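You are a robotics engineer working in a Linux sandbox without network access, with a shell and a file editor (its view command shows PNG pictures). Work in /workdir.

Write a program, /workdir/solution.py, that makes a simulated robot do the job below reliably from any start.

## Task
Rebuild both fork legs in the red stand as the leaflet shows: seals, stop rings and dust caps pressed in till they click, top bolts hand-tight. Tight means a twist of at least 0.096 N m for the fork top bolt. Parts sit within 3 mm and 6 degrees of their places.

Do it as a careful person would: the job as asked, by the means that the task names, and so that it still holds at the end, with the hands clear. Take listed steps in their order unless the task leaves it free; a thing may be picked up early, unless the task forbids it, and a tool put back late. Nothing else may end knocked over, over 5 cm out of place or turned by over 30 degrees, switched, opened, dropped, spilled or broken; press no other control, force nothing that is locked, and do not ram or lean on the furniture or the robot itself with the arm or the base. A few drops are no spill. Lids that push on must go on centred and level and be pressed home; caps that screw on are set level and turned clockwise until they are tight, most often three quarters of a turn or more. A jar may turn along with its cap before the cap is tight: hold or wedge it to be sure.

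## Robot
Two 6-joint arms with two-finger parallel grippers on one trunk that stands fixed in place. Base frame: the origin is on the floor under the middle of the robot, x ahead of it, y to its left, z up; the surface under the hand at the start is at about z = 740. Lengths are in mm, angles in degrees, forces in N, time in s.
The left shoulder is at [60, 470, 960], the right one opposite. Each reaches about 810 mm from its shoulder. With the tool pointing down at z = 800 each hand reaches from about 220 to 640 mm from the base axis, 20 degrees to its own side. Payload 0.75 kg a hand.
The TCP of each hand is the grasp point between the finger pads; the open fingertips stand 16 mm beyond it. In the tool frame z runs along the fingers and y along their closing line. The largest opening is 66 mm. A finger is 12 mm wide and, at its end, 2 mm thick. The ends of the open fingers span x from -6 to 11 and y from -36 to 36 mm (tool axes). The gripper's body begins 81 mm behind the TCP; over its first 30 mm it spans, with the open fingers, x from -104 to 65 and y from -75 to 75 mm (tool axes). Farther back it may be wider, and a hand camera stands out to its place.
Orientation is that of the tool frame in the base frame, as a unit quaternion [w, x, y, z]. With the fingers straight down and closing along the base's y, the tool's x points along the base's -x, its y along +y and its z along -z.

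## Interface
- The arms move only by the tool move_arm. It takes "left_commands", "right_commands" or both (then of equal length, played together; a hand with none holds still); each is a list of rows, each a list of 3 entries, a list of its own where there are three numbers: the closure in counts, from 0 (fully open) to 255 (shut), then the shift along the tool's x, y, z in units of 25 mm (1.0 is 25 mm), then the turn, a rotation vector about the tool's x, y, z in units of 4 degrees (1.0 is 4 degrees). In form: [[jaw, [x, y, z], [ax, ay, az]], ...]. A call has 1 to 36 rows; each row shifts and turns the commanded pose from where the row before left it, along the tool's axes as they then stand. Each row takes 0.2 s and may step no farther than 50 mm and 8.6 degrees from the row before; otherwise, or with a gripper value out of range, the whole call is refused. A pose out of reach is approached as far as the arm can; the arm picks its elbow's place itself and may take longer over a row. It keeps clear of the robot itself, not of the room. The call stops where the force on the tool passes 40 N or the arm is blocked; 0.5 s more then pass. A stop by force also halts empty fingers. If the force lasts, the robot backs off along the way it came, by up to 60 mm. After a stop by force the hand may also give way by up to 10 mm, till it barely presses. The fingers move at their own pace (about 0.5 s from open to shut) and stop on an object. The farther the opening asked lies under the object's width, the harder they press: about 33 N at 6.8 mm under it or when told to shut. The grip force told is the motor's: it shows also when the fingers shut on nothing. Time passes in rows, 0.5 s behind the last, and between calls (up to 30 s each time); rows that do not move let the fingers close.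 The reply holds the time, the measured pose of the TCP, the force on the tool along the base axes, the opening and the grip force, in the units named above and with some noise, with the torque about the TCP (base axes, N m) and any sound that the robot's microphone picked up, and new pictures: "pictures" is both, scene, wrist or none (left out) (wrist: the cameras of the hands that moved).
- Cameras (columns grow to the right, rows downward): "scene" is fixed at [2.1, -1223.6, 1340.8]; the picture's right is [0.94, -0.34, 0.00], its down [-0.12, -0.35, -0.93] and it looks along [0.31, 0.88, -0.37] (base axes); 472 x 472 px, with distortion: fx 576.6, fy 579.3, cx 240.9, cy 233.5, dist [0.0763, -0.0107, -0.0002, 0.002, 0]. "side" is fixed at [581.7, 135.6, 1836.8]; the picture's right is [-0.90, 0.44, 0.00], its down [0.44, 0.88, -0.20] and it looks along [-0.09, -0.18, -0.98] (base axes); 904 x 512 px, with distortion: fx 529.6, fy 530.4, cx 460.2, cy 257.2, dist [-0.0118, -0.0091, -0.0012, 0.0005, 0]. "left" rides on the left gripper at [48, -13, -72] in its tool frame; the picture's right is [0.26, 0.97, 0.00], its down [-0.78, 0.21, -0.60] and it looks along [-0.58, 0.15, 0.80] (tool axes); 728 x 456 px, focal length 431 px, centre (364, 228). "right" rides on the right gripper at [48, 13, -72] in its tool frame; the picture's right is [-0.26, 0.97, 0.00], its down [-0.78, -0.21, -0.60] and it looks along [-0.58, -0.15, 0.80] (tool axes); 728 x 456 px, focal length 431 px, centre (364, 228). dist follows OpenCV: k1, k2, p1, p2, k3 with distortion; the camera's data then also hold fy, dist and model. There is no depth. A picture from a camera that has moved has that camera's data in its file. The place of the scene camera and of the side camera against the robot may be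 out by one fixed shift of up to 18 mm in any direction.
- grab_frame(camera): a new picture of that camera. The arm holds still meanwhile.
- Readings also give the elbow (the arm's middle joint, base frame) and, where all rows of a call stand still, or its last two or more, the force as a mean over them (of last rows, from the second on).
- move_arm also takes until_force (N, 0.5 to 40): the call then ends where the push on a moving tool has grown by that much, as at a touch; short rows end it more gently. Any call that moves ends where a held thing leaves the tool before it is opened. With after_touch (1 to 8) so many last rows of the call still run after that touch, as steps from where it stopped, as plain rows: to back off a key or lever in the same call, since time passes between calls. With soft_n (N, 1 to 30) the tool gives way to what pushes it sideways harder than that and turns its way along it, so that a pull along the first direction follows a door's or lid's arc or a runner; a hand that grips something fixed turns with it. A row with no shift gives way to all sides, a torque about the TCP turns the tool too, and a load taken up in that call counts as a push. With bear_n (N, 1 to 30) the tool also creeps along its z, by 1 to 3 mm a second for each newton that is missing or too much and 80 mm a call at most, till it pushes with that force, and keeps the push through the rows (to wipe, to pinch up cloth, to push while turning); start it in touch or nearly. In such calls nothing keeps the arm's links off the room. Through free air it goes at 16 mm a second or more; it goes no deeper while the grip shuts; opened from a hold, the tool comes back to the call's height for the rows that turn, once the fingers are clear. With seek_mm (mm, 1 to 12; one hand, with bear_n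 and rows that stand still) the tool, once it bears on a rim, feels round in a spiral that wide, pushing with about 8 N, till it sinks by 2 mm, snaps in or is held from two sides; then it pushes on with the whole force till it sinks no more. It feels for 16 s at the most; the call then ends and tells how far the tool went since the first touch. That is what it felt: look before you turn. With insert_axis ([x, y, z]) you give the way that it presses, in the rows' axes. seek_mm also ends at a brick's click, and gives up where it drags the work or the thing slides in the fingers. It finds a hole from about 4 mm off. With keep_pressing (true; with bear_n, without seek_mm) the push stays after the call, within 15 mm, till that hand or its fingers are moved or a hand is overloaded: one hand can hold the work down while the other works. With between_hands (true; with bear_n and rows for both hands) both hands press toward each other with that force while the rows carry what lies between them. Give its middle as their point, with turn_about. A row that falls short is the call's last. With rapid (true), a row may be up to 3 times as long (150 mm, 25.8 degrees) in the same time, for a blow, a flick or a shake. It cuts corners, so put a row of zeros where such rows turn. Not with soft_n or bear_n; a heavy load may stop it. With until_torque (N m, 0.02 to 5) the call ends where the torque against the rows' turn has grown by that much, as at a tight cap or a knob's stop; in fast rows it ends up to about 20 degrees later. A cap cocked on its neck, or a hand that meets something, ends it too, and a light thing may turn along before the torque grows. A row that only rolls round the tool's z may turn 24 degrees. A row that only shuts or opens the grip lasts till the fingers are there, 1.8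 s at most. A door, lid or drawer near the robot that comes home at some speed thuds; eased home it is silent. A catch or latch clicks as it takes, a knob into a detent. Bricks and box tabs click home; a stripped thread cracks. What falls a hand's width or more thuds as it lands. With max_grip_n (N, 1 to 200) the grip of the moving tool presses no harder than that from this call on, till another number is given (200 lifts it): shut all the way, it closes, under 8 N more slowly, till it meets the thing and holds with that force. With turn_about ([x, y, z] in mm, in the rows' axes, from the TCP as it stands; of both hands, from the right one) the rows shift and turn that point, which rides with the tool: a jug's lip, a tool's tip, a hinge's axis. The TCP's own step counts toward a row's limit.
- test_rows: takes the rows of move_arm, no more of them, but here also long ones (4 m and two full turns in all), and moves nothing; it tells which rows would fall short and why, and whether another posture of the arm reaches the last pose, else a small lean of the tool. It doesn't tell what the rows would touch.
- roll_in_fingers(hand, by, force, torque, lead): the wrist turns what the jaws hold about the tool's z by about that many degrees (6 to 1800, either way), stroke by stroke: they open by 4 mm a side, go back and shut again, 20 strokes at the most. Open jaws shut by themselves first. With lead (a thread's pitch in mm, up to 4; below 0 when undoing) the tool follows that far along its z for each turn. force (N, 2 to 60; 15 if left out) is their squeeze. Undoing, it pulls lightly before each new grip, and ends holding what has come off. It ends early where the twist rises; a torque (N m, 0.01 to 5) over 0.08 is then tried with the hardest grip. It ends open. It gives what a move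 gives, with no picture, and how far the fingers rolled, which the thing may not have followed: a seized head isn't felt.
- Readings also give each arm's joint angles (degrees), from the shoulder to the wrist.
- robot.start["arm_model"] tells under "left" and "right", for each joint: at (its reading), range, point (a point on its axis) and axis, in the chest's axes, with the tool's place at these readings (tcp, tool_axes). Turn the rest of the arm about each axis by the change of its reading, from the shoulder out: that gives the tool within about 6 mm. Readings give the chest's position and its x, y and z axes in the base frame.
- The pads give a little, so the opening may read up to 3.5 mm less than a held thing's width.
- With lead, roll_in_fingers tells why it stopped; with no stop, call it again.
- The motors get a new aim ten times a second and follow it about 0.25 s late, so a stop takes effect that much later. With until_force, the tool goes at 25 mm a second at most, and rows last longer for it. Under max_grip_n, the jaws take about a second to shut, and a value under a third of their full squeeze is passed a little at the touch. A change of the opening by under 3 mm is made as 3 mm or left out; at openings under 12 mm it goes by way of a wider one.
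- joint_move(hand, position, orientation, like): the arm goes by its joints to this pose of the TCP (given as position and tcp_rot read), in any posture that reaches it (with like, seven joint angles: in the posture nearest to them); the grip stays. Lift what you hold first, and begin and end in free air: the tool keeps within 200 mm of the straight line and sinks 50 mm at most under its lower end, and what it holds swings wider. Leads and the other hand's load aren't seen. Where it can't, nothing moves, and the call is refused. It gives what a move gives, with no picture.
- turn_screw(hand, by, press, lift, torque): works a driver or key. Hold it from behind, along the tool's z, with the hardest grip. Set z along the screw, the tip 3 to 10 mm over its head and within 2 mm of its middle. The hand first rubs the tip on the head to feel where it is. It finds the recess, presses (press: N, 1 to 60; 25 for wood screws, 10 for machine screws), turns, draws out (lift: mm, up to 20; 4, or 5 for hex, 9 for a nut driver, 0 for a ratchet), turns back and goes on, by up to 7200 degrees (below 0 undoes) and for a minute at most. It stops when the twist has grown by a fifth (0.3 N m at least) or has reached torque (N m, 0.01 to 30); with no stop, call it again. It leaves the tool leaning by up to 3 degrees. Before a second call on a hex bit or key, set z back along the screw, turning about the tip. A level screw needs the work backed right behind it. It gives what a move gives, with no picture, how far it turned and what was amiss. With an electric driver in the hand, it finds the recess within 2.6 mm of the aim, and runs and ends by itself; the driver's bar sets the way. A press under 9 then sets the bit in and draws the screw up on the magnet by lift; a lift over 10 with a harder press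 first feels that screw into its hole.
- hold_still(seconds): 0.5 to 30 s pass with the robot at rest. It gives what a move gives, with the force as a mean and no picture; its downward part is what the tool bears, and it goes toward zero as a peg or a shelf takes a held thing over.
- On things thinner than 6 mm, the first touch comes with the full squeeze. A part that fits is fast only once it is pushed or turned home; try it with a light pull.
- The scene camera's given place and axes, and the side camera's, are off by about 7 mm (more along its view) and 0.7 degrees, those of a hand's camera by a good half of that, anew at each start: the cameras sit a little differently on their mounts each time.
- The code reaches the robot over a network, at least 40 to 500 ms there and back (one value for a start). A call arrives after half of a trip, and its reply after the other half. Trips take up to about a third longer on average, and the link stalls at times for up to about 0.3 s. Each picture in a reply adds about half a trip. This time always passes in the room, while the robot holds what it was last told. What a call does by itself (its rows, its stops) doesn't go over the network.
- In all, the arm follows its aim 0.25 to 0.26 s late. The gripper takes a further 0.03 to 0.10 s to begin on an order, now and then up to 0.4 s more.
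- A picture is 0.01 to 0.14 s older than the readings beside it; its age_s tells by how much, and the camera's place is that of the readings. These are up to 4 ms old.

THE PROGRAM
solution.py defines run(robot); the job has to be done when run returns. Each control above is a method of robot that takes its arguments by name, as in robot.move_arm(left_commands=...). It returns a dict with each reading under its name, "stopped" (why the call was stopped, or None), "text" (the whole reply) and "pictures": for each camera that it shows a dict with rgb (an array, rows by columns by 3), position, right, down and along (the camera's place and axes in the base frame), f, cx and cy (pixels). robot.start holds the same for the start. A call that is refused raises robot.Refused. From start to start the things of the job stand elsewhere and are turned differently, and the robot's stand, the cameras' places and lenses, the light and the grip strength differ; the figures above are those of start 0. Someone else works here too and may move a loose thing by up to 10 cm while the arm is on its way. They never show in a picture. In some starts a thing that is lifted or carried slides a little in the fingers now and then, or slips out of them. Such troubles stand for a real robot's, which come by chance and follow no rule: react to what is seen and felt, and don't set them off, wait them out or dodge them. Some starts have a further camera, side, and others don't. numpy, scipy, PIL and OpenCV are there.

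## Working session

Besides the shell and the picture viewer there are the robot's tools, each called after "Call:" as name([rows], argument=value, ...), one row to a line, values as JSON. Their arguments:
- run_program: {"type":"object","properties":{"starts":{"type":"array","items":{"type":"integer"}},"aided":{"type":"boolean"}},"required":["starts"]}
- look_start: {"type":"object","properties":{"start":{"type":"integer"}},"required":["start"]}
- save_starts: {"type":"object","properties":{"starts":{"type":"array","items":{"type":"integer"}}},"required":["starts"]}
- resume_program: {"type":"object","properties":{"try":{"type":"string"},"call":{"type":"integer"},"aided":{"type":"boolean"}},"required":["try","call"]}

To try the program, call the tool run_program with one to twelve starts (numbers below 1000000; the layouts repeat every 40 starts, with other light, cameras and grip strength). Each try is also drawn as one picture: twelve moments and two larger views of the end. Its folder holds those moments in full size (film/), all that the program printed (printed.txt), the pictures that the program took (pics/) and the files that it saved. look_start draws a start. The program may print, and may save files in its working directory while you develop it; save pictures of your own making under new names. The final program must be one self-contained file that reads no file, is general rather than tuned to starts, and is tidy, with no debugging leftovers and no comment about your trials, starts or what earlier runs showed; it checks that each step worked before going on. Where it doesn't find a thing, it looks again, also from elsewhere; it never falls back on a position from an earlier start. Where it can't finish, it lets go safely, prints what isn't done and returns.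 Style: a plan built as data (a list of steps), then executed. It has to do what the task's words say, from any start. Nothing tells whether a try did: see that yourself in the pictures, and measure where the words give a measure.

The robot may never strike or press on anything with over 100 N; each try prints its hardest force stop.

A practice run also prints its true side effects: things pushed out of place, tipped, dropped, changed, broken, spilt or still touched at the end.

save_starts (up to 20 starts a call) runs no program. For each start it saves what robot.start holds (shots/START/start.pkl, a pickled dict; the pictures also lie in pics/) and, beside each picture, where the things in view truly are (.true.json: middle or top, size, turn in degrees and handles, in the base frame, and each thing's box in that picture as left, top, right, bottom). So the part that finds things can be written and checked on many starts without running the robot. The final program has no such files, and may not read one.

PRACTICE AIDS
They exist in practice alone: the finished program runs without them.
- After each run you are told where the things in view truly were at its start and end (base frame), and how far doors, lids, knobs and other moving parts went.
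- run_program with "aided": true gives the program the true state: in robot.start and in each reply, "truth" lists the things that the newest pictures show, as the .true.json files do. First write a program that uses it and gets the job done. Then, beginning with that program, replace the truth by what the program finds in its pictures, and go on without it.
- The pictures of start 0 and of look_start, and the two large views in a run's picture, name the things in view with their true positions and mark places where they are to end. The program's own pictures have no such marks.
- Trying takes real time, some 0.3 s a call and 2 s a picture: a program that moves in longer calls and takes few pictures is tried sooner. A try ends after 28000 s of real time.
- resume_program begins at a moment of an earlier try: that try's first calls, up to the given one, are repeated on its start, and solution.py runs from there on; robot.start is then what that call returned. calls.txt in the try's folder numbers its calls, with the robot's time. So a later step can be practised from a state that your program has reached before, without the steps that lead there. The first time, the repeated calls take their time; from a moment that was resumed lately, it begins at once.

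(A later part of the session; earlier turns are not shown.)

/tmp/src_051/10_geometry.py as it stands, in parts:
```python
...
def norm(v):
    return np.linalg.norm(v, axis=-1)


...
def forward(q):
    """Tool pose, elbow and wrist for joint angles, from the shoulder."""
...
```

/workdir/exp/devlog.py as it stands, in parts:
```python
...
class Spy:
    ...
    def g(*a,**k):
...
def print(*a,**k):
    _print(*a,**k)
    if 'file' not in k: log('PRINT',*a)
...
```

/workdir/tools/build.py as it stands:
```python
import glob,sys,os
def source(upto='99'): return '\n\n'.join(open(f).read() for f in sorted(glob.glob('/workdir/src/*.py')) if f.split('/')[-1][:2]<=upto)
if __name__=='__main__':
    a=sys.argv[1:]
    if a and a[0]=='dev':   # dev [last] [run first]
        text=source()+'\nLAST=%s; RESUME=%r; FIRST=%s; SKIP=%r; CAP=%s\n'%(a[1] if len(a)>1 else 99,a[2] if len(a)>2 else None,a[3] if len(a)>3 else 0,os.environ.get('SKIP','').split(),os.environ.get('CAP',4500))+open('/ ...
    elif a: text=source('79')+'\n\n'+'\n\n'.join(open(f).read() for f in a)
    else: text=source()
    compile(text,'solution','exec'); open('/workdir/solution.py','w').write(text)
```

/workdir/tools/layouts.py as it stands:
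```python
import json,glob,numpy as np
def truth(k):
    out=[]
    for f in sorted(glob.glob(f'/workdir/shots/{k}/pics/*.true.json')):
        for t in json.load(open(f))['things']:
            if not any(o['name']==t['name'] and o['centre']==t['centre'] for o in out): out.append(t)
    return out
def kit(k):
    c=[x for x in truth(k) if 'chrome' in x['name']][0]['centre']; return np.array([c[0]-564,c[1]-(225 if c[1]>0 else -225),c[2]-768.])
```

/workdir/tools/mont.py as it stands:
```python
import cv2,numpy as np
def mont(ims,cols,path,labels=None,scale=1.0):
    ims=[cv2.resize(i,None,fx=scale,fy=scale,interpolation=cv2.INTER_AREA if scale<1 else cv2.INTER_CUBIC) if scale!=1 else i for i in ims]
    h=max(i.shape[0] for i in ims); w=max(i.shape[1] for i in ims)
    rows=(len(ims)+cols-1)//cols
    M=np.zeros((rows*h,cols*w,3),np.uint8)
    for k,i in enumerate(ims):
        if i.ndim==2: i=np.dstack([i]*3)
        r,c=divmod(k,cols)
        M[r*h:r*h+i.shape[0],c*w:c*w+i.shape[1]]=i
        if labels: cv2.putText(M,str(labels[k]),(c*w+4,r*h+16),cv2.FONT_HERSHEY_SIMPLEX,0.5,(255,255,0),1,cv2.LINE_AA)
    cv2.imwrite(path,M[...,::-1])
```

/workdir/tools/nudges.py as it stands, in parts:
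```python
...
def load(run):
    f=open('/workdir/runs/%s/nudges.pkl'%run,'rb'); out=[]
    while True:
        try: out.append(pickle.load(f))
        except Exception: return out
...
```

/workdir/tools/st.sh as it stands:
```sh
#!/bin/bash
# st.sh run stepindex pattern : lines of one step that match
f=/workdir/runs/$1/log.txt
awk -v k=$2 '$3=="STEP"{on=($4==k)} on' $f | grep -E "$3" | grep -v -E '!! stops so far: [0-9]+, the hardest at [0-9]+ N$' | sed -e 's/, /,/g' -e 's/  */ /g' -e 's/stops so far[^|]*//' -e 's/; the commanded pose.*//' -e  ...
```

```bash
cd /workdir; grep -E "calibration|^ *[0-9]+ +[0-9]+ parts" runs/051_start50/log.txt | cut -c1-200; awk '$3=="STEP"{on=($4==3||$4==12)} on' runs/051_start50/log.txt | grep -E 'STEP|plan_pick|glide|travel|set_gap|!!|PRINT|find_in_hand' | sed -e 's/, /,/g' -e 's/  */ /g' -e 's/stops so far[^|]*//' -e 's/; the commanded pose.*//' -e 's/ bases.*//' | cut -c1-210 | head -70
```

```text
  79    343  calibration left [   1.02   -0.11    0.11   -2.76    2.31   -0.21 -141.51   50.91    0.55   -0.07   -1.17    5.73    0.06    0.29    0.02]
  79    343  calibration right [   0.03    0.05   -0.06    0.07   -1.1     3.72 -153.31   49.36    0.2    -1.79   -1.22   -9.96   -0.29   -0.45    0.46]
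 272 984 STEP 3 right tube
 272 984 plan_pick right tube@[564.0,-225.5,768.0]^[0.0,-57.3,0.0] -> cost 10.7 gap 35 tilt 74 roll 180 
 273 991 travel right -> None | q [13,46,68,17,36,-96] gap 34.8/0.0 F [0,0,-1] miss [-0.0,0.1,0.2,0.9,-0.1,-0.2]
 275 996 glide right -> None miss [-0.4,0.5,-1.4] | q [14,55,58,15,37,-94] gap 34.8/0.1 F [-4,0,-1]
 277 1000 glide right -> None miss [-0.3,0.1,-0.9] | q [14,62,48,14,39,-93] gap 34.8/0.1 F [-6,-2,0]
 282 1009 set_gap right 0.00 -> None gap 25.5 force 30.7
 283 1012 !! stopped in row 10 (right hand): the force on the tool passed its limit at 40 N (the readings are from after the stop)
 283 1012 PRINT right leg,tube in,gold end down: the right arm was stopped in row 10 (right hand): the force on the tool passed its limit at 40 N (the readings are from after the stop)
 284 1014 !! stopped in row 8 (right hand): the force on the tool passed its limit at 40 N (the readings are from after the stop)
 284 1014 glide right -> stopped in row 8 (right miss [-4.7,-1.6,-29.2] | q [14,60,49,12,45,-90] gap 25.5/31.1 F [0,0,0] held [549.9,-230.3,775.1]^[-0.5,-57.3,1.3]
 287 1037 travel right -> None | q [24,26,70,69,34,99] gap 25.5/30.7 F [7,3,-2] held [464.1,-60.2,1115.9]^[-0.9,1.0,57.3] miss [0.2,-0.3,0.7,-0.4,-0.7,-1.0]
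 289 1047 travel left -> None | q [-53,52,66,153,30,26] gap 66.0/0.1 F [3,-3,0] miss [-0.3,0.7,-0.1,0.6,-0.1,-0.3]
 290 1048 find_in_hand right -> True held [463.5,-59.5,1114.4]^[-0.7,1.5,57.3] tip [465.0,-62.8,984.4] TRUE [463.0,-60.0,1114.0] tilt 1 yaw 21.0
 291 1052 glide right -> None miss [-0.5,0.0,-1.3] | q [23,27,72,75,34,93] gap 25.5/30.7 F [3,1,-3] held [464.5,-60.0,1096.6]^[-0.2,0.4,57.3]
 292 1053 find_in_hand right -> True held [464.5,-59.9,1096.8]^[-0.2,0.3,57.3] tip [464.8,-60.7,966.8] TRUE [464.0,-60.0,1096.0] tilt 0 yaw 21.0
 293 1055 find_in_hand right -> True held [464.4,-60.0,1096.5]^[-0.1,0.5,57.3] tip [464.7,-61.1,966.5] TRUE [464.0,-60.0,1096.0] tilt 0 yaw 21.0
 295 1062 glide right -> None miss [-0.6,0.2,0.2] | q [23,28,76,83,33,85] gap 25.5/31.2 F [0,2,-3] held [464.5,-59.8,1071.3]^[-0.4,0.1,57.3]
 296 1063 find_in_hand right -> True held [464.3,-60.3,1071.9]^[-0.3,-0.1,57.3] tip [465.0,-60.2,941.9] TRUE [464.0,-60.0,1071.0] tilt 0 yaw 21.0
 297 1067 glide right -> None miss [-0.6,-0.2,-0.2] | q [23,29,78,87,33,79] gap 25.5/30.6 F [0,3,-1] held [464.4,-60.2,1053.3]^[-0.3,0.1,57.3]
 298 1070 glide right -> None miss [0.3,0.5,0.9] | q [23,32,81,96,33,69] gap 25.5/30.9 F [3,2,-2] held [465.3,-59.5,1016.9]^[-0.3,-0.1,57.3]
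 299 1074 glide right -> None miss [0.9,0.8,15.4] | q [23,34,82,105,35,59] gap 25.5/31.3 F [-3,-2,3] held [465.9,-59.2,994.2]^[-1.2,-1.3,57.3]
 300 1075 set_gap right 37 -> None gap 36.4 force 0.1
 303 1092 travel right -> None | q [44,23,91,-117,37,-58] gap 65.5/0.0 F [3,1,0] miss [0.1,-0.3,-0.3,-0.7,0.7,0.8]
1163 3484 STEP 12 left tube
1163 3484 plan_pick left tube@[564.0,225.5,768.0]^[0.0,57.3,0.0] -> cost 16.6 gap 35 tilt 78 roll 180 
1164 3492 travel left -> None | q [-21,47,65,-1,34,75] gap 34.6/0.1 F [-9,4,-2] miss [0.2,-0.0,-0.0,-1.0,0.0,0.3]
1166 3496 glide left -> None miss [-0.9,-1.9,0.1] | q [-22,55,56,0,35,74] gap 34.6/0.0 F [-16,6,-1]
1168 3500 glide left -> None miss [0.0,-0.5,-0.9] | q [-21,64,45,0,38,74] gap 34.6/0.1 F [-12,5,-1]
1174 3511 set_gap left 0.00 -> None gap 25.5 force 31.2
1175 3514 glide left -> None miss [-7.1,4.2,-37.0] | q [-21,63,44,1,42,73] gap 25.5/31.0 F [18,-8,-15] held [557.6,231.3,775.3]^[-1.2,57.3,0.8]
1176 3515 find_in_hand left -> True held [559.0,231.1,773.7]^[-2.3,57.2,3.2] tip [564.3,101.4,766.5] TRUE [558.0,230.0,773.0] tilt 87 yaw -13.0
1177 3517 !! stopped in row 3 (left hand): the force on the tool passed its limit at 40 N (the readings are from after the stop)
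1178 3520 !! stopped in row 8 (left hand): the force on the tool passed its limit at 40 N (the readings are from after the stop)
1179 3523 !! stopped in row 10 (left hand): the force on the tool passed its limit at 40 N (the readings are from after the stop)
1180 3526 !! stopped in row 12 (left hand): the force on the tool passed its limit at 40 N (the readings are from after the stop)
1181 3530 !! stopped in row 13 (left hand): the force on the tool passed its limit at 40 N (the readings are from after the stop)
1182 3532 !! stopped in row 6 (left hand): the force on the tool passed its limit at 40 N (the readings are from after the stop)
1183 3536 !! stopped in row 12 (left hand): the force on the tool passed its limit at 40 N (the readings are from after the stop)
1184 3540 !! stopped in row 20 (left hand): the force on the tool passed its limit at 40 N (the readings are from after the stop)
1184 3540 PRINT left leg,tube in,gold end down: the left arm does not get on
1185 3544 !! stopped in row 10 (left hand): the force on the tool passed its limit at 40 N (the readings are from after the stop)
1186 3546 !! stopped in row 6 (left hand): the force on the tool passed its limit at 40 N (the readings are from after the stop)
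1187 3551 !! stopped in row 20 (left hand): the force on the tool passed its limit at 40 N (the readings are from after the stop)
1188 3553 !! stopped in row 5 (left hand): the force on the tool passed its limit at 40 N (the readings are from after the stop)
1189 3556 !! stopped in row 7 (left hand): the force on the tool passed its limit at 40 N (the readings are from after the stop)
1190 3557 !! stopped in row 3 (left hand): the force on the tool passed its limit at 40 N (the readings are from after the stop)
1191 3560 !! stopped in row 9 (left hand): the force on the tool passed its limit at 40 N (the readings are from after the stop)
1194 3581 !! stopped in row 17 (left hand): the force on the tool passed its limit at 40 N (the readings are from after the stop)
1194 3581 PRINT left leg,tube in,gold end down: the left arm does not get on
1198 3610 travel left -> None | q [-48,37,44,46,31,136] gap 25.5/31.3 F [9,-10,1] held [464.7,60.1,1110.7]^[-0.0,-0.5,57.3] miss [-0.2,-0.1,1.4,2.0,-0.3,-1.9]
1199 3615 travel right -> None | q [32,32,86,111,31,-35] gap 66.0/0.0 F [-9,-6,-2] miss [0.5,0.6,0.4,-0.4,-0.1,0.5]
1200 3616 find_in_hand left -> True held [473.4,56.2,1110.4]^[-9.1,3.2,56.5] tip [494.1,49.0,982.2] TRUE [473.0,57.0,1110.0] tilt 10 yaw -164.0
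1201 3620 glide left -> None miss [-0.8,-0.1,-3.2] | q [-47,43,29,32,46,150] gap 25.5/30.9 F [-1,-1,-3] held [464.3,60.3,1094.8]^[-0.1,-0.4,57.3]
1202 3621 find_in_hand left -> True held [464.4,60.2,1094.6]^[-0.0,-0.4,57.3] tip [464.4,61.2,964.6] TRUE [464.0,61.0,1094.0] tilt 0 yaw -164.0
1207 3631 !! stopped in row 4 (left hand): the force on the tool passed its limit at 40 N (the readings are from after the stop)
1207 3631 PRINT left leg,tube in,gold end down: the left arm was stopped in row 4 (left hand): the force on the tool passed its limit at 40 N (the readings are from after the stop)
1207 3631 PRINT left leg,tube in,gold end down: the left arm cannot go straight to its goal
1207 3631 PRINT left leg,tube in,gold end down: the left arm cannot go straight to its goal
1207 3631 PRINT left leg,tube in,gold end down: the left arm cannot go straight to its goal
1207 3631 PRINT left leg,tube in,gold end down: the left arm cannot go straight to its goal
1207 3631 PRINT left leg,tube in,gold end down: the left arm cannot go straight to its goal
1207 3631 PRINT left leg,tube in,gold end down: the left arm cannot go straight to its goal
1207 3631 PRINT letting go: the left arm cannot go straight to its goal
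1207 3631 PRINT letting go: the left arm cannot go straight to its goal
1207 3631 PRINT letting go: the left arm cannot go straight to its goal
1207 3631 PRINT letting go: the left arm cannot go straight to its goal
1207 3631 PRINT letting go: the left arm cannot go straight to its goal
1207 3631 PRINT letting go: the left arm cannot go straight to its goal
1207 3631 PRINT letting go: the left arm cannot go straight to its goal
1207 3631 PRINT letting go: the left arm cannot go straight to its goal
```

```bash
cd /workdir; cat tools/nudges.py; cat tools/dev.py | head -50; cat tools/fakebot.py
```

```text
import pickle,sys,glob,numpy as np
np.set_printoptions(precision=2,suppress=True,linewidth=220)
def load(run):
    f=open('/workdir/runs/%s/nudges.pkl'%run,'rb'); out=[]
    while True:
        try: out.append(pickle.load(f))
        except Exception: return out
if __name__=='__main__':
    run,a,b=sys.argv[1],int(sys.argv[2]),int(sys.argv[3])
    for d in load(run):
        if a<=d['n']<=b:
            print(d['n'],d['hand'][0],'T' if d['touching'] else ' ','rows',d['rows'],'q',d['q0'].round().astype(int),'want',d['goal']-d['q0'],'got',d['q1']-d['q0'],'\n      sag',d['sag'],'slack',d['slack'],'head',d['heading'].astype(int),'F',d['force'].round())
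import sys,pickle,time
import os; os.path.exists("/workdir/view/a.png") and os.remove("/workdir/view/a.png")
sys.path.insert(0,'/workdir/tools')
import build
exec(build.source(),globals())
from mont import mont
from scipy.optimize import least_squares
np.set_printoptions(precision=2,suppress=True,linewidth=170)
class FakeArm:
    def __init__(s,mount): s.mount=mount; s.other=s; s.room=Room()
    def pose_at(s,q): return q
def fake(rgb,cam,mount,gap,other=None,ogap=66):
    v=View.__new__(View); v.arm=FakeArm(mount); v.gap=gap; v.other_q=frame([0,0,3000]) if other is None else other; v.other_gap=ogap; v.rgb=rgb; v.focal=430.6
    v.middle=np.array([363.5,227.5]); v.image=packed(cv2.GaussianBlur(np.sqrt(rgb/np.float32(256)),(0,0),0.7),np.uint16); v.camera=cam; v.mask=None; v.paints=None; return v
def shots(run):
    S=pickle.load(open(f'/workdir/runs/{run}/shots.pkl','rb')); V=[]
    for s in S:
        v=fake(s['rgb'],s['cam'],s['mount'],s['gap'],s.get('tool2'),s.get('gap2',66)); v.s=s; V.append(v)
    return V
def draw(v,bodies,scale=3,pad=25,extra=None,gamma=.75,size=None,others=()):
    P=[]
    for shape,pose in bodies:
        p,t=shape.edges(carry(inverse(pose),v.camera[:3,3])); p=carry(pose,p); P.append(p[v.shows(p,others)])
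    if extra is not None: P.append(extra)
    uv=v.project(np.vstack(P))
    if not len(uv): return np.zeros((10,10,3),np.uint8)
    lo=np.maximum(uv.min(0)-pad,0).astype(int); hi=np.minimum(uv.max(0)+pad,[728,456]).astype(int)
    if size: scale=size/max(hi-lo)
    im=cv2.resize((255*(v.rgb[lo[1]:hi[1],lo[0]:hi[0]]/255.)**gamma).astype(np.uint8),None,fx=scale,fy=scale,interpolation=cv2.INTER_CUBIC)
    for u in (uv-lo+.5)*scale-.5: cv2.circle(im,tuple(np.rint(u*8).astype(int).tolist()),8,(255,0,255),-1,cv2.LINE_AA,3)
    return im
def radial(v,pose,z,r0,r1,others=()):
    rs=np.arange(r0,r1,.05); P=np.array([carry(pose,circle(r,z,180)) for r in rs]); ok=v.shows(P[-1],others)&v.shows(P[0],others)
    C=sample(v.image,v.project(P.reshape(-1,3)).reshape(len(rs),180,2))[:,ok]; g=np.median(norm(C[6:]-C[:-6]),1)
    return [(round(float(rs[i+3]),2),round(float(g[i]),2)) for i in range(2,len(g)-2) if g[i]==g[max(0,i-6):i+7].max() and g[i]>.15]

def told_camera(picture):
    axes = np.c_[picture["right"], picture["down"], picture["along"]]
    return frame(picture["position"], Rotation.from_matrix(axes).as_matrix())
def overlay(v,P,scale=1,gamma=.8):
    im=cv2.resize((255*(v.rgb/255.)**gamma).astype(np.uint8),None,fx=scale,fy=scale,interpolation=cv2.INTER_CUBIC)
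    for u in (v.project(P)+.5)*scale-.5: cv2.circle(im,tuple(np.rint(u*8).astype(int).tolist()),8,(255,0,255),-1,cv2.LINE_AA,3)
    return im
exec(open('/workdir/tools/dev.py').read())
from layouts import *
class FakeBot:
    """kinematics only"""
    Refused=RuntimeError
    def __init__(s,k):
        s.start=pickle.load(open(f'/workdir/shots/{k}/start.pkl','rb')); s.pose={h:read_pose(s.start,h) for h in HANDS}; s.jaw={h:0 for h in HANDS}; s.t=0; s.calls=0; s.pics=0
    def move_arm(s,pictures=None,**kw):
        r=dict(stopped=None,text='',pictures={}); s.calls+=1; n=0
        for h in HANDS:
            for jaw,d,w in kw.get(h+'_commands',[]):
                p=s.pose[h]; s.pose[h]=frame(p[:3,3]+p[:3,:3]@np.array(d)*25,p[:3,:3]@turn(np.array(w)*4.)); s.jaw[h]=jaw
            n=max(n,len(kw.get(h+'_commands',[])))
            q=backward(s.pose[h])-USUAL_SAG; p=forward(q)[0]; x,y,z,w=Rotation.from_matrix(p[:3,:3]).as_quat(); j=q*READING_SIGN[h]
            r.update({h+'_position':p[:3,3]+SHOULDER[h],h+'_tcp_rot':[w,x,y,z],h+'_finger_gap':66*(1-s.jaw[h]/255),h+'_joint angles':[j[0],j[1],0,*j[2:]],h+'_contact_force':[0,0,0],h+'_grasp_force':3})
            if pictures and h+'_commands' in kw: r['pictures'][h]=s.start['pictures'][h]; s.pics+=1
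        s.t+=.2*n+.8; r['time_s']=s.t; return r
if sys.argv[0].endswith('fakebot.py'):
  for k in map(int,sys.argv[1:]):
    d=kit(k); bot=FakeBot(k); crew=Crew(bot); t0=time.time()
    def add(self,view,slack):
        self.views.append(view); self.adopt(np.r_[np.zeros(6),-d,np.zeros(6)]); print('  ',view.arm.hand,view.q.round(),view.camera[:3,3].round(),'%.1f'%(time.time()-t0)); return True
    Calibration.add=add; Calibration.refine=lambda s:1
    for h in HANDS: crew.survey(crew.arms[h])
    print(k,d,bot.t,bot.calls,bot.pics,time.time()-t0)
```

```bash
cd /workdir; python3 tools/nudges.py 051_start50 276 286 | cut -c1-200; python3 tools/nudges.py 051_start50 1174 1194 | grep -v sag | cut -c1-200; cd tools; python3 -c "
from layouts import *
print([(k,kit(k)[:2].astype(int).tolist()) for k in range(40)])"
```

```text
276 r   rows 6 q [ 14  55  58  15  37 -94] want [ 0.44  7.32 -9.47 -1.02  1.8   1.35] got [ 0.43  7.43 -9.53 -0.87  1.88  1.21] 
      sag [ 0.   -0.51 -0.2  -0.38 -0.24  0.04] slack [0.11 1.08 0.32 0.1  0.23 0.06] head [ 1  1 -1 -1  1  1] F [-6. -2. -0.]
277 r   rows 1 q [ 14  62  48  14  39 -93] want [ 0.    0.14  0.    0.09 -0.36 -0.04] got [-0.01  0.06  0.03  0.39 -0.45 -0.5 ] 
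      sag [ 0.01 -0.56 -0.17 -0.45 -0.28  0.11] slack [0.11 1.08 0.32 0.1  0.23 0.06] head [ 1  1 -1 -1  1  1] F [-9. -3.  0.]
278 r   rows 1 q [ 14  62  48  14  39 -93] want [ 0.    0.    0.18 -0.15 -0.16  0.1 ] got [-0.   -0.02  0.34  0.05 -0.16 -0.14] 
      sag [ 0.01 -0.52 -0.17 -0.55 -0.26  0.25] slack [0.11 1.08 0.32 0.07 0.21 0.06] head [ 1  1 -1  1 -1 -1] F [-21.  -5.   0.]
279 r   rows 1 q [ 14  62  49  14  38 -93] want [ 0.    0.   -0.13 -0.17  0.    0.14] got [ 0.   -0.   -0.44 -0.1   0.33  0.12] 
      sag [ 0.01 -0.52 -0.22 -0.62 -0.25  0.33] slack [0.11 1.08 0.29 0.12 0.21 0.12] head [ 1  1  1 -1 -1  1] F [-22.  -5.   1.]
280 r   rows 1 q [ 14  62  48  14  39 -93] want [ 0.    0.    0.31 -0.1  -0.32  0.11] got [ 0.01 -0.01  0.32 -0.16 -0.59  0.36] 
      sag [ 0.01 -0.52 -0.12 -0.65 -0.25  0.34] slack [0.11 1.08 0.22 0.12 0.21 0.12] head [ 1  1 -1 -1 -1  1] F [4. 1. 0.]
282 r   rows 7 q [ 14  62  49  14  38 -93] want [ 0.   -4.4  -0.18 -1.33  4.45  1.72] got [-0.08 -1.22  0.01 -0.99  4.32  2.11] 
      sag [ 0.01 -0.52 -0.13 -0.62 -0.11  0.22] slack [0.11 1.08 0.22 0.12 0.21 0.12] head [ 1  1  1 -1 -1  1] F [-2. -0. -1.]
283 r T rows 7 q [ 14  61  49  13  43 -91] want [ 0.   -2.86 -0.26 -0.76  3.04  1.04] got [ 0.16 -0.38 -0.02 -1.46  1.93  1.21] 
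      sag [ 0.01 -0.52 -0.13 -0.62 -0.11  0.22] slack [0.11 1.08 0.22 0.12 0.21 0.12] head [ 1  1  1 -1 -1  1] F [ 0. -0.  0.]
284 r   rows 97 q [ 14  60  49  12  45 -90] want [  9.03 -33.74  20.39  57.41  -9.43 189.93] got [  9.23 -34.05  21.06  57.02 -10.11 188.94] 
      sag [ 0.01 -0.45 -0.17 -0.25 -0.14  0.09] slack [0.11 1.08 0.22 0.12 0.21 0.12] head [ 1 -1 -1 -1  1  1] F [ 7.  3. -2.]
1174 l   rows 7 q [-22  64  45   0  37  74] want [-0.   -4.25 -0.39  0.21  4.64 -0.28] got [ 0.08 -1.08 -0.49  0.39  4.58 -1.41] 
1176 l   rows 93 q [-21  63  44   1  42  73] want [-25.99 -25.4   -2.    43.56 -10.13  64.83] got [ 0.02 -0.22  0.29  0.01 -0.22  0.1 ] 
1177 l   rows 178 q [-21  62  45   1  42  73] want [-26.02 -25.19  -2.29  43.55  -9.92  64.73] got [ 0.05 -1.1   0.21  0.51  1.89 -0.24] 
1178 l   rows 239 q [-21  61  45   1  43  73] want [-26.07 -24.09  -2.5   43.04 -11.81  64.97] got [ 0.07 -1.07  0.11  0.44  2.3  -0.4 ] 
1179 l   rows 351 q [-21  60  45   2  46  73] want [-26.14 -23.02  -2.61  42.6  -14.11  65.37] got [ 0.18 -0.9   0.38  0.28  1.6  -0.48] 
1180 l   rows 376 q [-21  59  45   2  47  72] want [-26.31 -22.12  -2.99  42.32 -15.71  65.85] got [ 0.02 -1.07 -0.22  0.54  2.47 -0.09] 
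1181 l   rows 399 q [-21  58  45   3  50  72] want [-26.34 -21.05  -2.78  41.78 -18.18  65.94] got [-0.   -0.09 -0.18  0.39  0.24  0.09] 
1182 l   rows 398 q [-21  58  45   3  50  72] want [-26.33 -20.96  -2.6   41.39 -18.42  65.85] got [-0.03 -0.39 -0.82  0.13  2.17  0.35] 
1183 l   rows 398 q [-21  58  44   3  52  72] want [-26.31 -20.58  -1.78  41.26 -20.59  65.49] got [-0.11 -0.5  -0.68  0.06  4.32  0.23] 
1184 l   rows 124 q [-21  57  43   3  57  73] want [-26.2  -20.08  -1.1   41.2  -24.91  65.26] got [-0.13 -0.15 -0.91  0.44  5.41 -0.07] 
1185 l   rows 244 q [-21  57  42   4  62  73] want [-26.07 -19.93  -0.19  40.76 -30.32  65.33] got [-0.11 -0.05 -0.19  0.1   0.22 -0.02] 
1186 l   rows 304 q [-21  57  42   4  62  73] want [-25.96 -19.88   0.    40.66 -30.55  65.35] got [-0.11 -1.05 -2.9  -0.05  6.79 -0.32] 
1187 l   rows 356 q [-22  56  39   4  69  72] want [-25.85 -18.83   2.9   40.71 -37.34  65.67] got [-0.1  -0.07  0.21  0.44 -0.12 -0.44] 
1188 l   rows 368 q [-22  56  40   4  69  72] want [-25.75 -18.75   2.69  40.27 -37.22  66.11] got [ 0.17 -0.16  0.39 -0.1  -0.46  0.65] 
1189 l   rows 236 q [-21  56  40   4  68  72] want [-25.92 -18.59   2.3   40.36 -36.76  65.47] got [ 0.08 -0.02  1.81  0.08 -1.4  -1.07] 
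1190 l   rows 296 q [-21  56  42   4  67  71] want [-26.   -18.57   0.49  40.28 -35.36  66.54] got [ 0.64 -0.43  0.77 -0.49 -1.07  1.21] 
1191 l   rows 362 q [-21  55  43   4  66  73] want [-26.64 -18.14  -0.28  40.77 -34.29  65.33] got [ -1.42 -17.95  -1.6    1.59  17.12   1.86] 
1194 l   rows 122 q [-22  37  41   5  83  74] want [-25.22  -0.19   1.32  39.18 -51.41  63.47] got [-25.44  -0.27   2.74  41.2  -51.75  61.61] 
[(0, [0, 0]), (1, [0, -100]), (2, [0, 0]), (3, [0, 0]), (4, [50, -100]), (5, [50, 50]), (6, [100, 0]), (7, [0, -50]), (8, [50, -50]), (9, [0, -50]), (10, [150, -50]), (11, [50, -100]), (12, [50, -50]), (13, [0, -100]), (14, [0, -100]), (15, [0, 0]), (16, [50, -50]), (17, [0, -50]), (18, [0, 0]), (19, [0, 50]), (20, [0, -100]), (21, [50, -100]), (22, [150, -50]), (23, [0, 0]), (24, [50, 0]), (25, [0, 0]), (26, [50, -50]), (27, [100, 0]), (28, [100, -50]), (29, [100, -100]), (30, [100, -50]), (31, [0, 0]), (32, [0, 0]), (33, [50, 50]), (34, [50, 50]), (35, [100, 0]), (36, [0, 0]), (37, [0, -100]), (38, [0, -50]), (39, [50, 50])]
```

```bash
cd /workdir/tools; cat > /tmp/sat.py <<'E'
exec(open('/workdir/tools/dev.py').read())
from nudges import load
import glob
R=[]
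for f in sorted(glob.glob('/workdir/runs/0[45]*/nudges.pkl')):
    run=f.split('/')[-2]
    for d in load(run):
        w=d['goal']-d['q0']; g=d['q1']-d['q0']
        if w[1]<-1.5 and d['rows']<15:
            p,e,wr=forward(d['q1'])
            lever=(1.0*norm(e[:2])*.75+.7*norm((e+wr)[:2]/2)+.8*norm(((wr+p[:3,3])/2)[:2]))*9.81e-3
            R.append((lever,run,d['n'],d['hand'][0],d['held'],d['q0'].round().astype(int).tolist(),round(w[1],1),round(g[1]-w[1],2),round(d['sag'][1]-d['slack'][1],2),d['force'].round().tolist(),round(norm(p[:2,3]))))
R.sort(key=lambda r:-r[0])
for r in R[:45]: print('%.1f'%r[0],*r[1:])
print()
for r in [r for r in R if r[4]=='tube'][12:40]: print('%.1f'%r[0],*r[1:])
E
OMP_NUM_THREADS=1 timeout 300 python3 /tmp/sat.py
```

```text
10.1 051_start50 1174 l tube [-22, 64, 45, 0, 37, 74] -4.3 3.17 -1.81 [18.0, -8.0, -15.0] 685
10.0 051_start50 282 r tube [14, 62, 49, 14, 38, -93] -4.4 3.18 -1.6 [-2.0, -0.0, -1.0] 669
10.0 044_start29 710 l tube [-24, 62, 46, -8, 46, 73] -4.0 0.98 -1.63 [-14.0, 5.0, -6.0] 665
10.0 051_start69 989 l tube [-24, 62, 46, -7, 46, 73] -4.0 1.32 -1.44 [-13.0, 6.0, -6.0] 664
10.0 051_start50 283 r tube [14, 61, 49, 13, 43, -91] -2.9 2.48 -1.6 [0.0, -0.0, 0.0] 664
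10.0 044_start28 646 l tube [-23, 62, 47, -14, 45, 77] -4.2 1.17 -1.26 [4.0, -1.0, -7.0] 663
9.9 044_start12 356 l seal [-72, 65, 53, 67, 41, -93] -5.6 1.12 -1.51 [-3.0, 14.0, -2.0] 676
9.9 051_start50 503 r spring [12, 64, 42, 25, 65, -93] -3.9 0.66 -1.77 [2.0, 1.0, -4.0] 624
9.9 051_start50 652 l None [-45, 65, 34, -142, 15, 146] -13.9 -0.22 -2.97 [8.0, -6.0, -3.0] 745
9.8 051_start50 937 l None [-45, 64, 35, -146, 16, 149] -14.4 0.91 -1.35 [8.0, -10.0, -4.0] 741
9.8 044_start4 667 l tube [-28, 60, 51, -20, 47, 72] -4.2 1.49 -1.59 [28.0, -14.0, -7.0] 645
9.8 051_start50 1016 l None [-33, 50, 54, -68, 30, -99] -2.1 0.53 -1.4 [18.0, -12.0, -1.0] 726
9.8 051_start69 688 l washer [-42, 49, 37, -14, 47, -160] -2.1 1.12 -1.62 [-22.0, 19.0, -7.0] 711
9.7 051_start44 852 l tube [-26, 59, 54, -28, 45, 78] -4.4 1.24 -1.63 [16.0, -7.0, -8.0] 644
9.7 051_start69 791 l None [-52, 48, 56, 72, 26, 100] -2.0 0.59 -1.36 [-7.0, 11.0, -4.0] 725
9.7 051_start69 861 l None [-52, 48, 56, 72, 26, 101] -2.3 0.39 -1.29 [-9.0, 13.0, -3.0] 725
9.7 044_start6 605 r tube [21, 58, 55, 9, 42, -76] -4.2 1.34 -1.51 [9.0, 2.0, -6.0] 644
9.7 051_start69 941 l driver [-64, 60, 63, 72, 28, 89] -5.4 0.43 -1.83 [6.0, -13.0, -4.0] 680
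9.7 044_start6 181 l tube [-20, 57, 56, -11, 41, 82] -4.3 1.38 -1.54 [21.0, -8.0, -7.0] 644
9.6 051_start69 810 l driver [-65, 60, 63, 72, 29, 88] -5.4 0.23 -1.82 [5.0, -10.0, -6.0] 678
9.6 051_start69 872 l driver [-64, 59, 64, 72, 28, 89] -5.4 0.34 -1.45 [4.0, -8.0, -4.0] 679
9.6 044_start29 662 l driver [-64, 59, 64, 73, 29, 88] -5.4 0.36 -1.92 [1.0, -2.0, -3.0] 678
9.6 051_start69 755 l driver [-65, 59, 64, 73, 28, 87] -5.4 0.46 -1.38 [0.0, -2.0, -4.0] 677
9.6 051_start50 1092 l None [-38, 47, 38, -11, 45, -160] -11.2 9.52 -1.53 [-27.0, 20.0, -7.0] 708
9.5 044_start29 712 l tube [-24, 59, 45, -7, 51, 73] -7.8 0.42 -1.84 [20.0, -7.0, -6.0] 666
9.5 044_start28 221 r tube [14, 55, 60, 18, 43, -90] -4.3 1.9 -1.47 [4.0, 1.0, -9.0] 627
9.5 051_start69 463 r tube [5, 56, 58, 32, 51, -103] -4.4 1.35 -1.64 [5.0, 0.0, -6.0] 617
9.5 051_start44 678 l None [-58, 57, 47, 129, 21, 44] -11.7 0.53 -1.79 [-1.0, 1.0, -2.0] 721
9.5 051_start50 1027 l driver [-61, 58, 68, 79, 28, 82] -5.5 0.51 -1.43 [7.0, -11.0, -5.0] 670
9.5 044_start29 285 r tube [5, 56, 58, 32, 51, -103] -4.3 1.12 -1.6 [-9.0, -2.0, -7.0] 616
9.5 051_start50 1106 l driver [-61, 57, 68, 79, 28, 82] -5.5 0.75 -1.97 [1.0, -0.0, -4.0] 668
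9.5 044_start29 651 l seal [-48, 43, 58, 24, 25, 153] -1.5 0.77 -1.32 [-2.0, 3.0, -1.0] 709
9.4 051_start69 1003 l tube [-49, 45, 23, 16, 47, 165] -4.6 3.63 -2.51 [-23.0, 27.0, -16.0] 713
9.3 044_start12 569 l tube [-23, 54, 64, -24, 41, 86] -4.4 1.34 -1.91 [11.0, -4.0, -7.0] 621
9.3 044_start29 563 l seal [-46, 43, 51, 4, 32, -2] -2.3 -0.03 -2.36 [13.0, -15.0, 1.0] 711
9.3 044_start29 621 l None [-37, 44, 66, -95, 29, 105] -3.1 -0.44 -1.8 [-10.0, 8.0, -3.0] 706
9.3 051_start44 1159 l spring [-31, 54, 62, -18, 49, 65] -4.3 0.41 -1.54 [16.0, -9.0, -3.0] 604
9.2 051_start69 849 l None [-64, 60, 59, 54, 31, 106] -7.8 -0.09 -1.66 [-0.0, 0.0, -2.0] 639
9.2 051_start44 1236 l bolt [-40, 63, 57, 53, 83, -127] -5.4 0.11 -2.06 [-4.0, 4.0, -4.0] 540
9.2 051_start69 778 l None [-64, 59, 62, 65, 29, 95] -7.4 0.56 -1.29 [3.0, -9.0, -5.0] 640
9.2 044_start12 208 r tube [9, 54, 63, 35, 57, -97] -4.5 1.4 -1.85 [18.0, 2.0, -7.0] 584
9.2 044_start29 698 l None [-65, 60, 63, 72, 29, 90] -7.2 0.09 -1.69 [-1.0, -2.0, -1.0] 640
9.2 051_start69 900 l None [-64, 59, 63, 69, 29, 92] -7.3 -0.12 -1.74 [2.0, -1.0, -1.0] 640
9.2 051_start69 979 l None [-64, 59, 63, 68, 27, 93] -7.4 0.05 -1.54 [1.0, -0.0, -2.0] 641
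9.2 051_start44 744 l driver [-67, 54, 76, 87, 23, 70] -5.6 0.73 -1.22 [4.0, -9.0, -6.0] 653

9.5 051_start69 463 r tube [5, 56, 58, 32, 51, -103] -4.4 1.35 -1.64 [5.0, 0.0, -6.0] 617
9.5 044_start29 285 r tube [5, 56, 58, 32, 51, -103] -4.3 1.12 -1.6 [-9.0, -2.0, -7.0] 616
9.4 051_start69 1003 l tube [-49, 45, 23, 16, 47, 165] -4.6 3.63 -2.51 [-23.0, 27.0, -16.0] 713
9.3 044_start12 569 l tube [-23, 54, 64, -24, 41, 86] -4.4 1.34 -1.91 [11.0, -4.0, -7.0] 621
9.2 044_start12 208 r tube [9, 54, 63, 35, 57, -97] -4.5 1.4 -1.85 [18.0, 2.0, -7.0] 584
9.0 051_start44 286 r tube [5, 52, 68, 35, 56, -106] -4.6 1.03 -1.73 [19.0, 2.0, -6.0] 569
9.0 044_start4 273 r tube [5, 52, 68, 35, 55, -106] -4.6 0.9 -1.66 [-6.0, -0.0, -7.0] 568
8.8 051_start40 250 l tube [-17, 50, 71, -32, 56, 94] -4.7 1.08 -1.67 [4.0, -1.0, -8.0] 555
8.8 051_start43 253 l tube [-17, 49, 73, -34, 53, 92] -4.7 1.32 -1.44 [-5.0, 2.0, -9.0] 555
8.7 044_start19 732 r tube [22, 48, 76, 38, 41, -96] -4.9 1.21 -1.43 [-6.0, -2.0, -7.0] 580
8.7 051_start59 1224 r tube [22, 47, 76, 37, 41, -94] -4.8 0.56 -2.06 [10.0, 3.0, -5.0] 581
8.6 044_start19 285 l tube [-11, 48, 75, -33, 56, 95] -4.8 1.3 -1.68 [17.0, -3.0, -7.0] 536
8.6 051_start59 309 l tube [-11, 48, 75, -33, 57, 94] -4.7 1.15 -1.83 [0.0, 1.0, -8.0] 535
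8.6 051_start40 826 r tube [17, 47, 77, 36, 48, -99] -4.8 1.1 -1.59 [16.0, 5.0, -7.0] 555
8.5 051_start43 874 r tube [19, 46, 80, 33, 43, -99] -4.9 1.59 -1.23 [7.0, 2.0, -9.0] 551
```

```bash
cd /workdir/tools; python3 - <<'E'
from nudges import load
import numpy as np
np.set_printoptions(precision=2,suppress=True,linewidth=200)
for d in load('051_start50'):
    if 1172<=d['n']<=1179 or 281<=d['n']<=284: print(d['n'],'q0',d['q0'],'q1',d['q1'],'aim0',d['aim0'],d['force'])
E
cd ..; ls runs/051_start50 | head -20; sed -n '1172,1180p' runs/051_start50/calls.txt | cut -c1-250
```

```text
282 q0 [ 14.23  62.07  48.62  14.42  38.35 -92.91] q1 [ 14.14  60.85  48.63  13.43  42.67 -90.79] aim0 [ 14.24  61.56  48.54  13.64  38.17 -92.65] [-2.1 -0.1 -1. ]
283 q0 [ 14.14  60.85  48.63  13.43  42.67 -90.79] q1 [ 14.3   60.47  48.61  11.97  44.6  -89.58] aim0 [ 14.14  60.85  48.63  13.43  42.67 -90.79] [ 0.1 -0.3  0.3]
284 q0 [ 14.3   60.47  48.61  11.97  44.6  -89.58] q1 [23.52 26.42 69.66 69.   34.49 99.36] aim0 [ 14.29  60.54  48.56  12.35  44.58 -89.72] [ 6.6  3.3 -1.8]
1172 q0 [-21.46  63.64  44.74   0.45  36.54  74.35] q1 [-21.47  63.64  44.82   0.12  37.21  74.62] aim0 [-21.56  62.88  45.22   1.33  36.48  73.92] [-2.3  0.2 -1. ]
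1174 q0 [-21.5   63.62  44.82   0.39  37.13  74.29] q1 [-21.42  62.55  44.33   0.78  41.71  72.88] aim0 [-21.56  62.88  45.12   1.33  36.79  73.92] [ 18.2  -7.5 -14.9]
1176 q0 [-21.43  62.54  44.24   0.9   41.76  73.11] q1 [-21.4   62.33  44.53   0.91  41.55  73.21] aim0 [-21.49  59.32  44.39   1.01  41.54  73.62] [16.8 -6.4 -0.1]
1177 q0 [-21.4   62.33  44.53   0.91  41.55  73.21] q1 [-21.36  61.23  44.75   1.42  43.44  72.97] aim0 [-21.4   62.33  44.53   0.91  41.55  73.21] [12.3 -4.3 -0.4]
1178 q0 [-21.36  61.23  44.75   1.42  43.44  72.97] q1 [-21.28  60.16  44.86   1.86  45.74  72.57] aim0 [-21.36  61.23  44.75   1.42  43.44  72.97] [ 9.5 -2.9  0.1]
1179 q0 [-21.28  60.16  44.86   1.86  45.74  72.57] q1 [-21.11  59.26  45.24   2.14  47.34  72.09] aim0 [-21.28  60.16  44.86   1.86  45.74  72.57] [ 5.6 -2.3 -1.2]
calls.txt
film
film.png
log.txt
nudges.pkl
pics
printed.txt
record.pkl
solution.py
state0.pkl
state1.pkl
state10.pkl
state11.pkl
state12.pkl
state2.pkl
state3.pkl
state4.pkl
state5.pkl
state6.pkl
state7.pkl
1172 3507.4 s move_arm
1173 3509.3 s move_arm
1174 3510.9 s move_arm
1175 3514.0 s move_arm
1176 3515.1 s move_arm
1177 3516.9 s move_arm
1178 3519.6 s move_arm
1179 3522.7 s move_arm
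1180 3526.1 s move_arm
```

```bash
cd /workdir; W=200 tools/st.sh 051_start59 7 'PRINT|take |refit|spot|search|plan_pick|set_down|relay|set_gap|!!' | head -70
```

```text
578  > take left spacer@[660.8,511.2,749.4]^[-3.4,56.8,6.4]
579  plan_pick left spacer@[660.8,511.2,749.4]^[-3.4,56.8,6.4] -> cost 7.4 gap 36 tilt 82 roll 180
582  refit (v227) spacer -> (spacer@[660.8,510.5,749.4]^[0.4,55.9,-12.6] 0.26) TRUE far
582  PRINT left leg,spacer onto the spring: the spacer is not where it was
582  > search spacer [660.8,511.2,749.4]
585  spot spacer 1 ['(spacer@[665.4,564,749.1]^[21.7,53,-0.6] 0.47)','(spacer@[691.8,517.3,748.9]^[1.2,57.3,-0] 0.58)','(spacer@[721,516.7,749]^[1.2,57.3,-0.1] 0.53)']
587  spot spacer 2 ['(spacer@[748.3,512,749.2]^[0.3,57.3,0.1] 0.86)','(spacer@[554.5,511.3,749]^[-0.1,57,5.9] 0.56)','(spacer@[529.7,511.2,748.9]^[0.6,57,5.5] 0.68)','(spacer@[500.3,511.6,749.2]^[-0.9
587  > take left spacer@[748.3,512,749.2]^[0.3,57.3,0.1]
587  plan_pick left spacer@[748.3,512,749.2]^[0.3,57.3,0.1] -> cost inf gap 0
587  < take -> False
587  > relay left spacer@[748.3,512,749.2]^[0.3,57.3,0.1]
587  plan_pick left spacer@[420,280,762]^[0,0] -> cost 0 gap 36 tilt 50 roll 180
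587  plan_pick left spacer@[420,280,758]^[57.3,0,0] -> cost 2.6 gap 36 tilt 66 roll 180
587  plan_pick left spacer@[420,280,758]^[52.9,21.9,0] -> cost 1.3 gap 36 tilt 66 roll 180
587  plan_pick left spacer@[420,280,758]^[40.5,40.5,0] -> cost 1.3 gap 36 tilt 66 roll 180
587  plan_pick left spacer@[420,280,758]^[21.9,52.9,0] -> cost 1.3 gap 36 tilt 66 roll 180
587  plan_pick left spacer@[420,280,758]^[0,57.3,0] -> cost 1.3 gap 36 tilt 66 roll 180
587  plan_pick left spacer@[420,280,758]^[-21.9,52.9,0] -> cost 1.3 gap 36 tilt 114 roll 0
587  plan_pick left spacer@[420,280,758]^[-40.5,40.5,0] -> cost 3.4 gap 36 tilt 54 roll 180
587  plan_pick left spacer@[420,280,758]^[-52.9,21.9,0] -> cost 3.8 gap 36 tilt 114 roll 180
587  plan_pick left spacer@[420,280,762]^[0,0] -> cost 0 gap 36 tilt 50 roll 180
587  plan_pick left spacer@[420,280,758]^[57.3,0,0] -> cost 2.6 gap 36 tilt 66 roll 180
587  plan_pick left spacer@[420,280,758]^[52.9,21.9,0] -> cost 1.3 gap 36 tilt 66 roll 180
587  plan_pick left spacer@[420,280,758]^[40.5,40.5,0] -> cost 1.3 gap 36 tilt 66 roll 180
587  plan_pick left spacer@[420,280,758]^[21.9,52.9,0] -> cost 1.3 gap 36 tilt 66 roll 180
587  plan_pick left spacer@[420,280,758]^[0,57.3,0] -> cost 1.3 gap 36 tilt 66 roll 180
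587  plan_pick left spacer@[420,280,758]^[-21.9,52.9,0] -> cost 1.3 gap 36 tilt 114 roll 0
587  plan_pick left spacer@[420,280,758]^[-40.5,40.5,0] -> cost 3.4 gap 36 tilt 54 roll 180
587  plan_pick left spacer@[420,280,758]^[-52.9,21.9,0] -> cost 3.8 gap 36 tilt 114 roll 180
587  > take left spacer@[748.3,512,749.2]^[0.3,57.3,0.1]
587  plan_pick left spacer@[748.3,512,749.2]^[0.3,57.3,0.1] -> cost inf gap 0
587  < take -> False
587  > take right spacer@[748.3,512,749.2]^[0.3,57.3,0.1]
588  plan_pick right spacer@[748.3,512,749.2]^[0.3,57.3,0.1] -> cost inf gap 0
588  < take -> False
588  > take left spacer@[748.3,512,749.2]^[0.3,57.3,0.1]
588  plan_pick left spacer@[748.3,512,749.2]^[0.3,57.3,0.1] -> cost inf gap 0
588  < take -> False
588  > take right spacer@[748.3,512,749.2]^[0.3,57.3,0.1]
588  plan_pick right spacer@[748.3,512,749.2]^[0.3,57.3,0.1] -> cost inf gap 0
588  < take -> False
588  > take left spacer@[748.3,512,749.2]^[0.3,57.3,0.1]
588  plan_pick left spacer@[748.3,512,749.2]^[0.3,57.3,0.1] -> cost inf gap 0
588  < take -> False
588  > take right spacer@[748.3,512,749.2]^[0.3,57.3,0.1]
588  plan_pick right spacer@[748.3,512,749.2]^[0.3,57.3,0.1] -> cost inf gap 0
588  < take -> False
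588  > take left spacer@[748.3,512,749.2]^[0.3,57.3,0.1]
588  plan_pick left spacer@[748.3,512,749.2]^[0.3,57.3,0.1] -> cost inf gap 0
588  < take -> False
588  > take right spacer@[748.3,512,749.2]^[0.3,57.3,0.1]
588  plan_pick right spacer@[748.3,512,749.2]^[0.3,57.3,0.1] -> cost inf gap 0
588  < take -> False
588  > take left spacer@[748.3,512,749.2]^[0.3,57.3,0.1]
588  plan_pick left spacer@[748.3,512,749.2]^[0.3,57.3,0.1] -> cost inf gap 0
588  < take -> False
588  > take right spacer@[748.3,512,749.2]^[0.3,57.3,0.1]
588  plan_pick right spacer@[748.3,512,749.2]^[0.3,57.3,0.1] -> cost inf gap 0
588  < take -> False
588  > take left spacer@[748.3,512,749.2]^[0.3,57.3,0.1]
588  plan_pick left spacer@[748.3,512,749.2]^[0.3,57.3,0.1] -> cost inf gap 0
588  < take -> False
588  > take right spacer@[748.3,512,749.2]^[0.3,57.3,0.1]
588  plan_pick right spacer@[748.3,512,749.2]^[0.3,57.3,0.1] -> cost inf gap 0
588  < take -> False
588  > take left spacer@[748.3,512,749.2]^[0.3,57.3,0.1]
588  plan_pick left spacer@[748.3,512,749.2]^[0.3,57.3,0.1] -> cost inf gap 0
588  < take -> False
588  > take right spacer@[748.3,512,749.2]^[0.3,57.3,0.1]
588  plan_pick right spacer@[748.3,512,749.2]^[0.3,57.3,0.1] -> cost inf gap 0
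```

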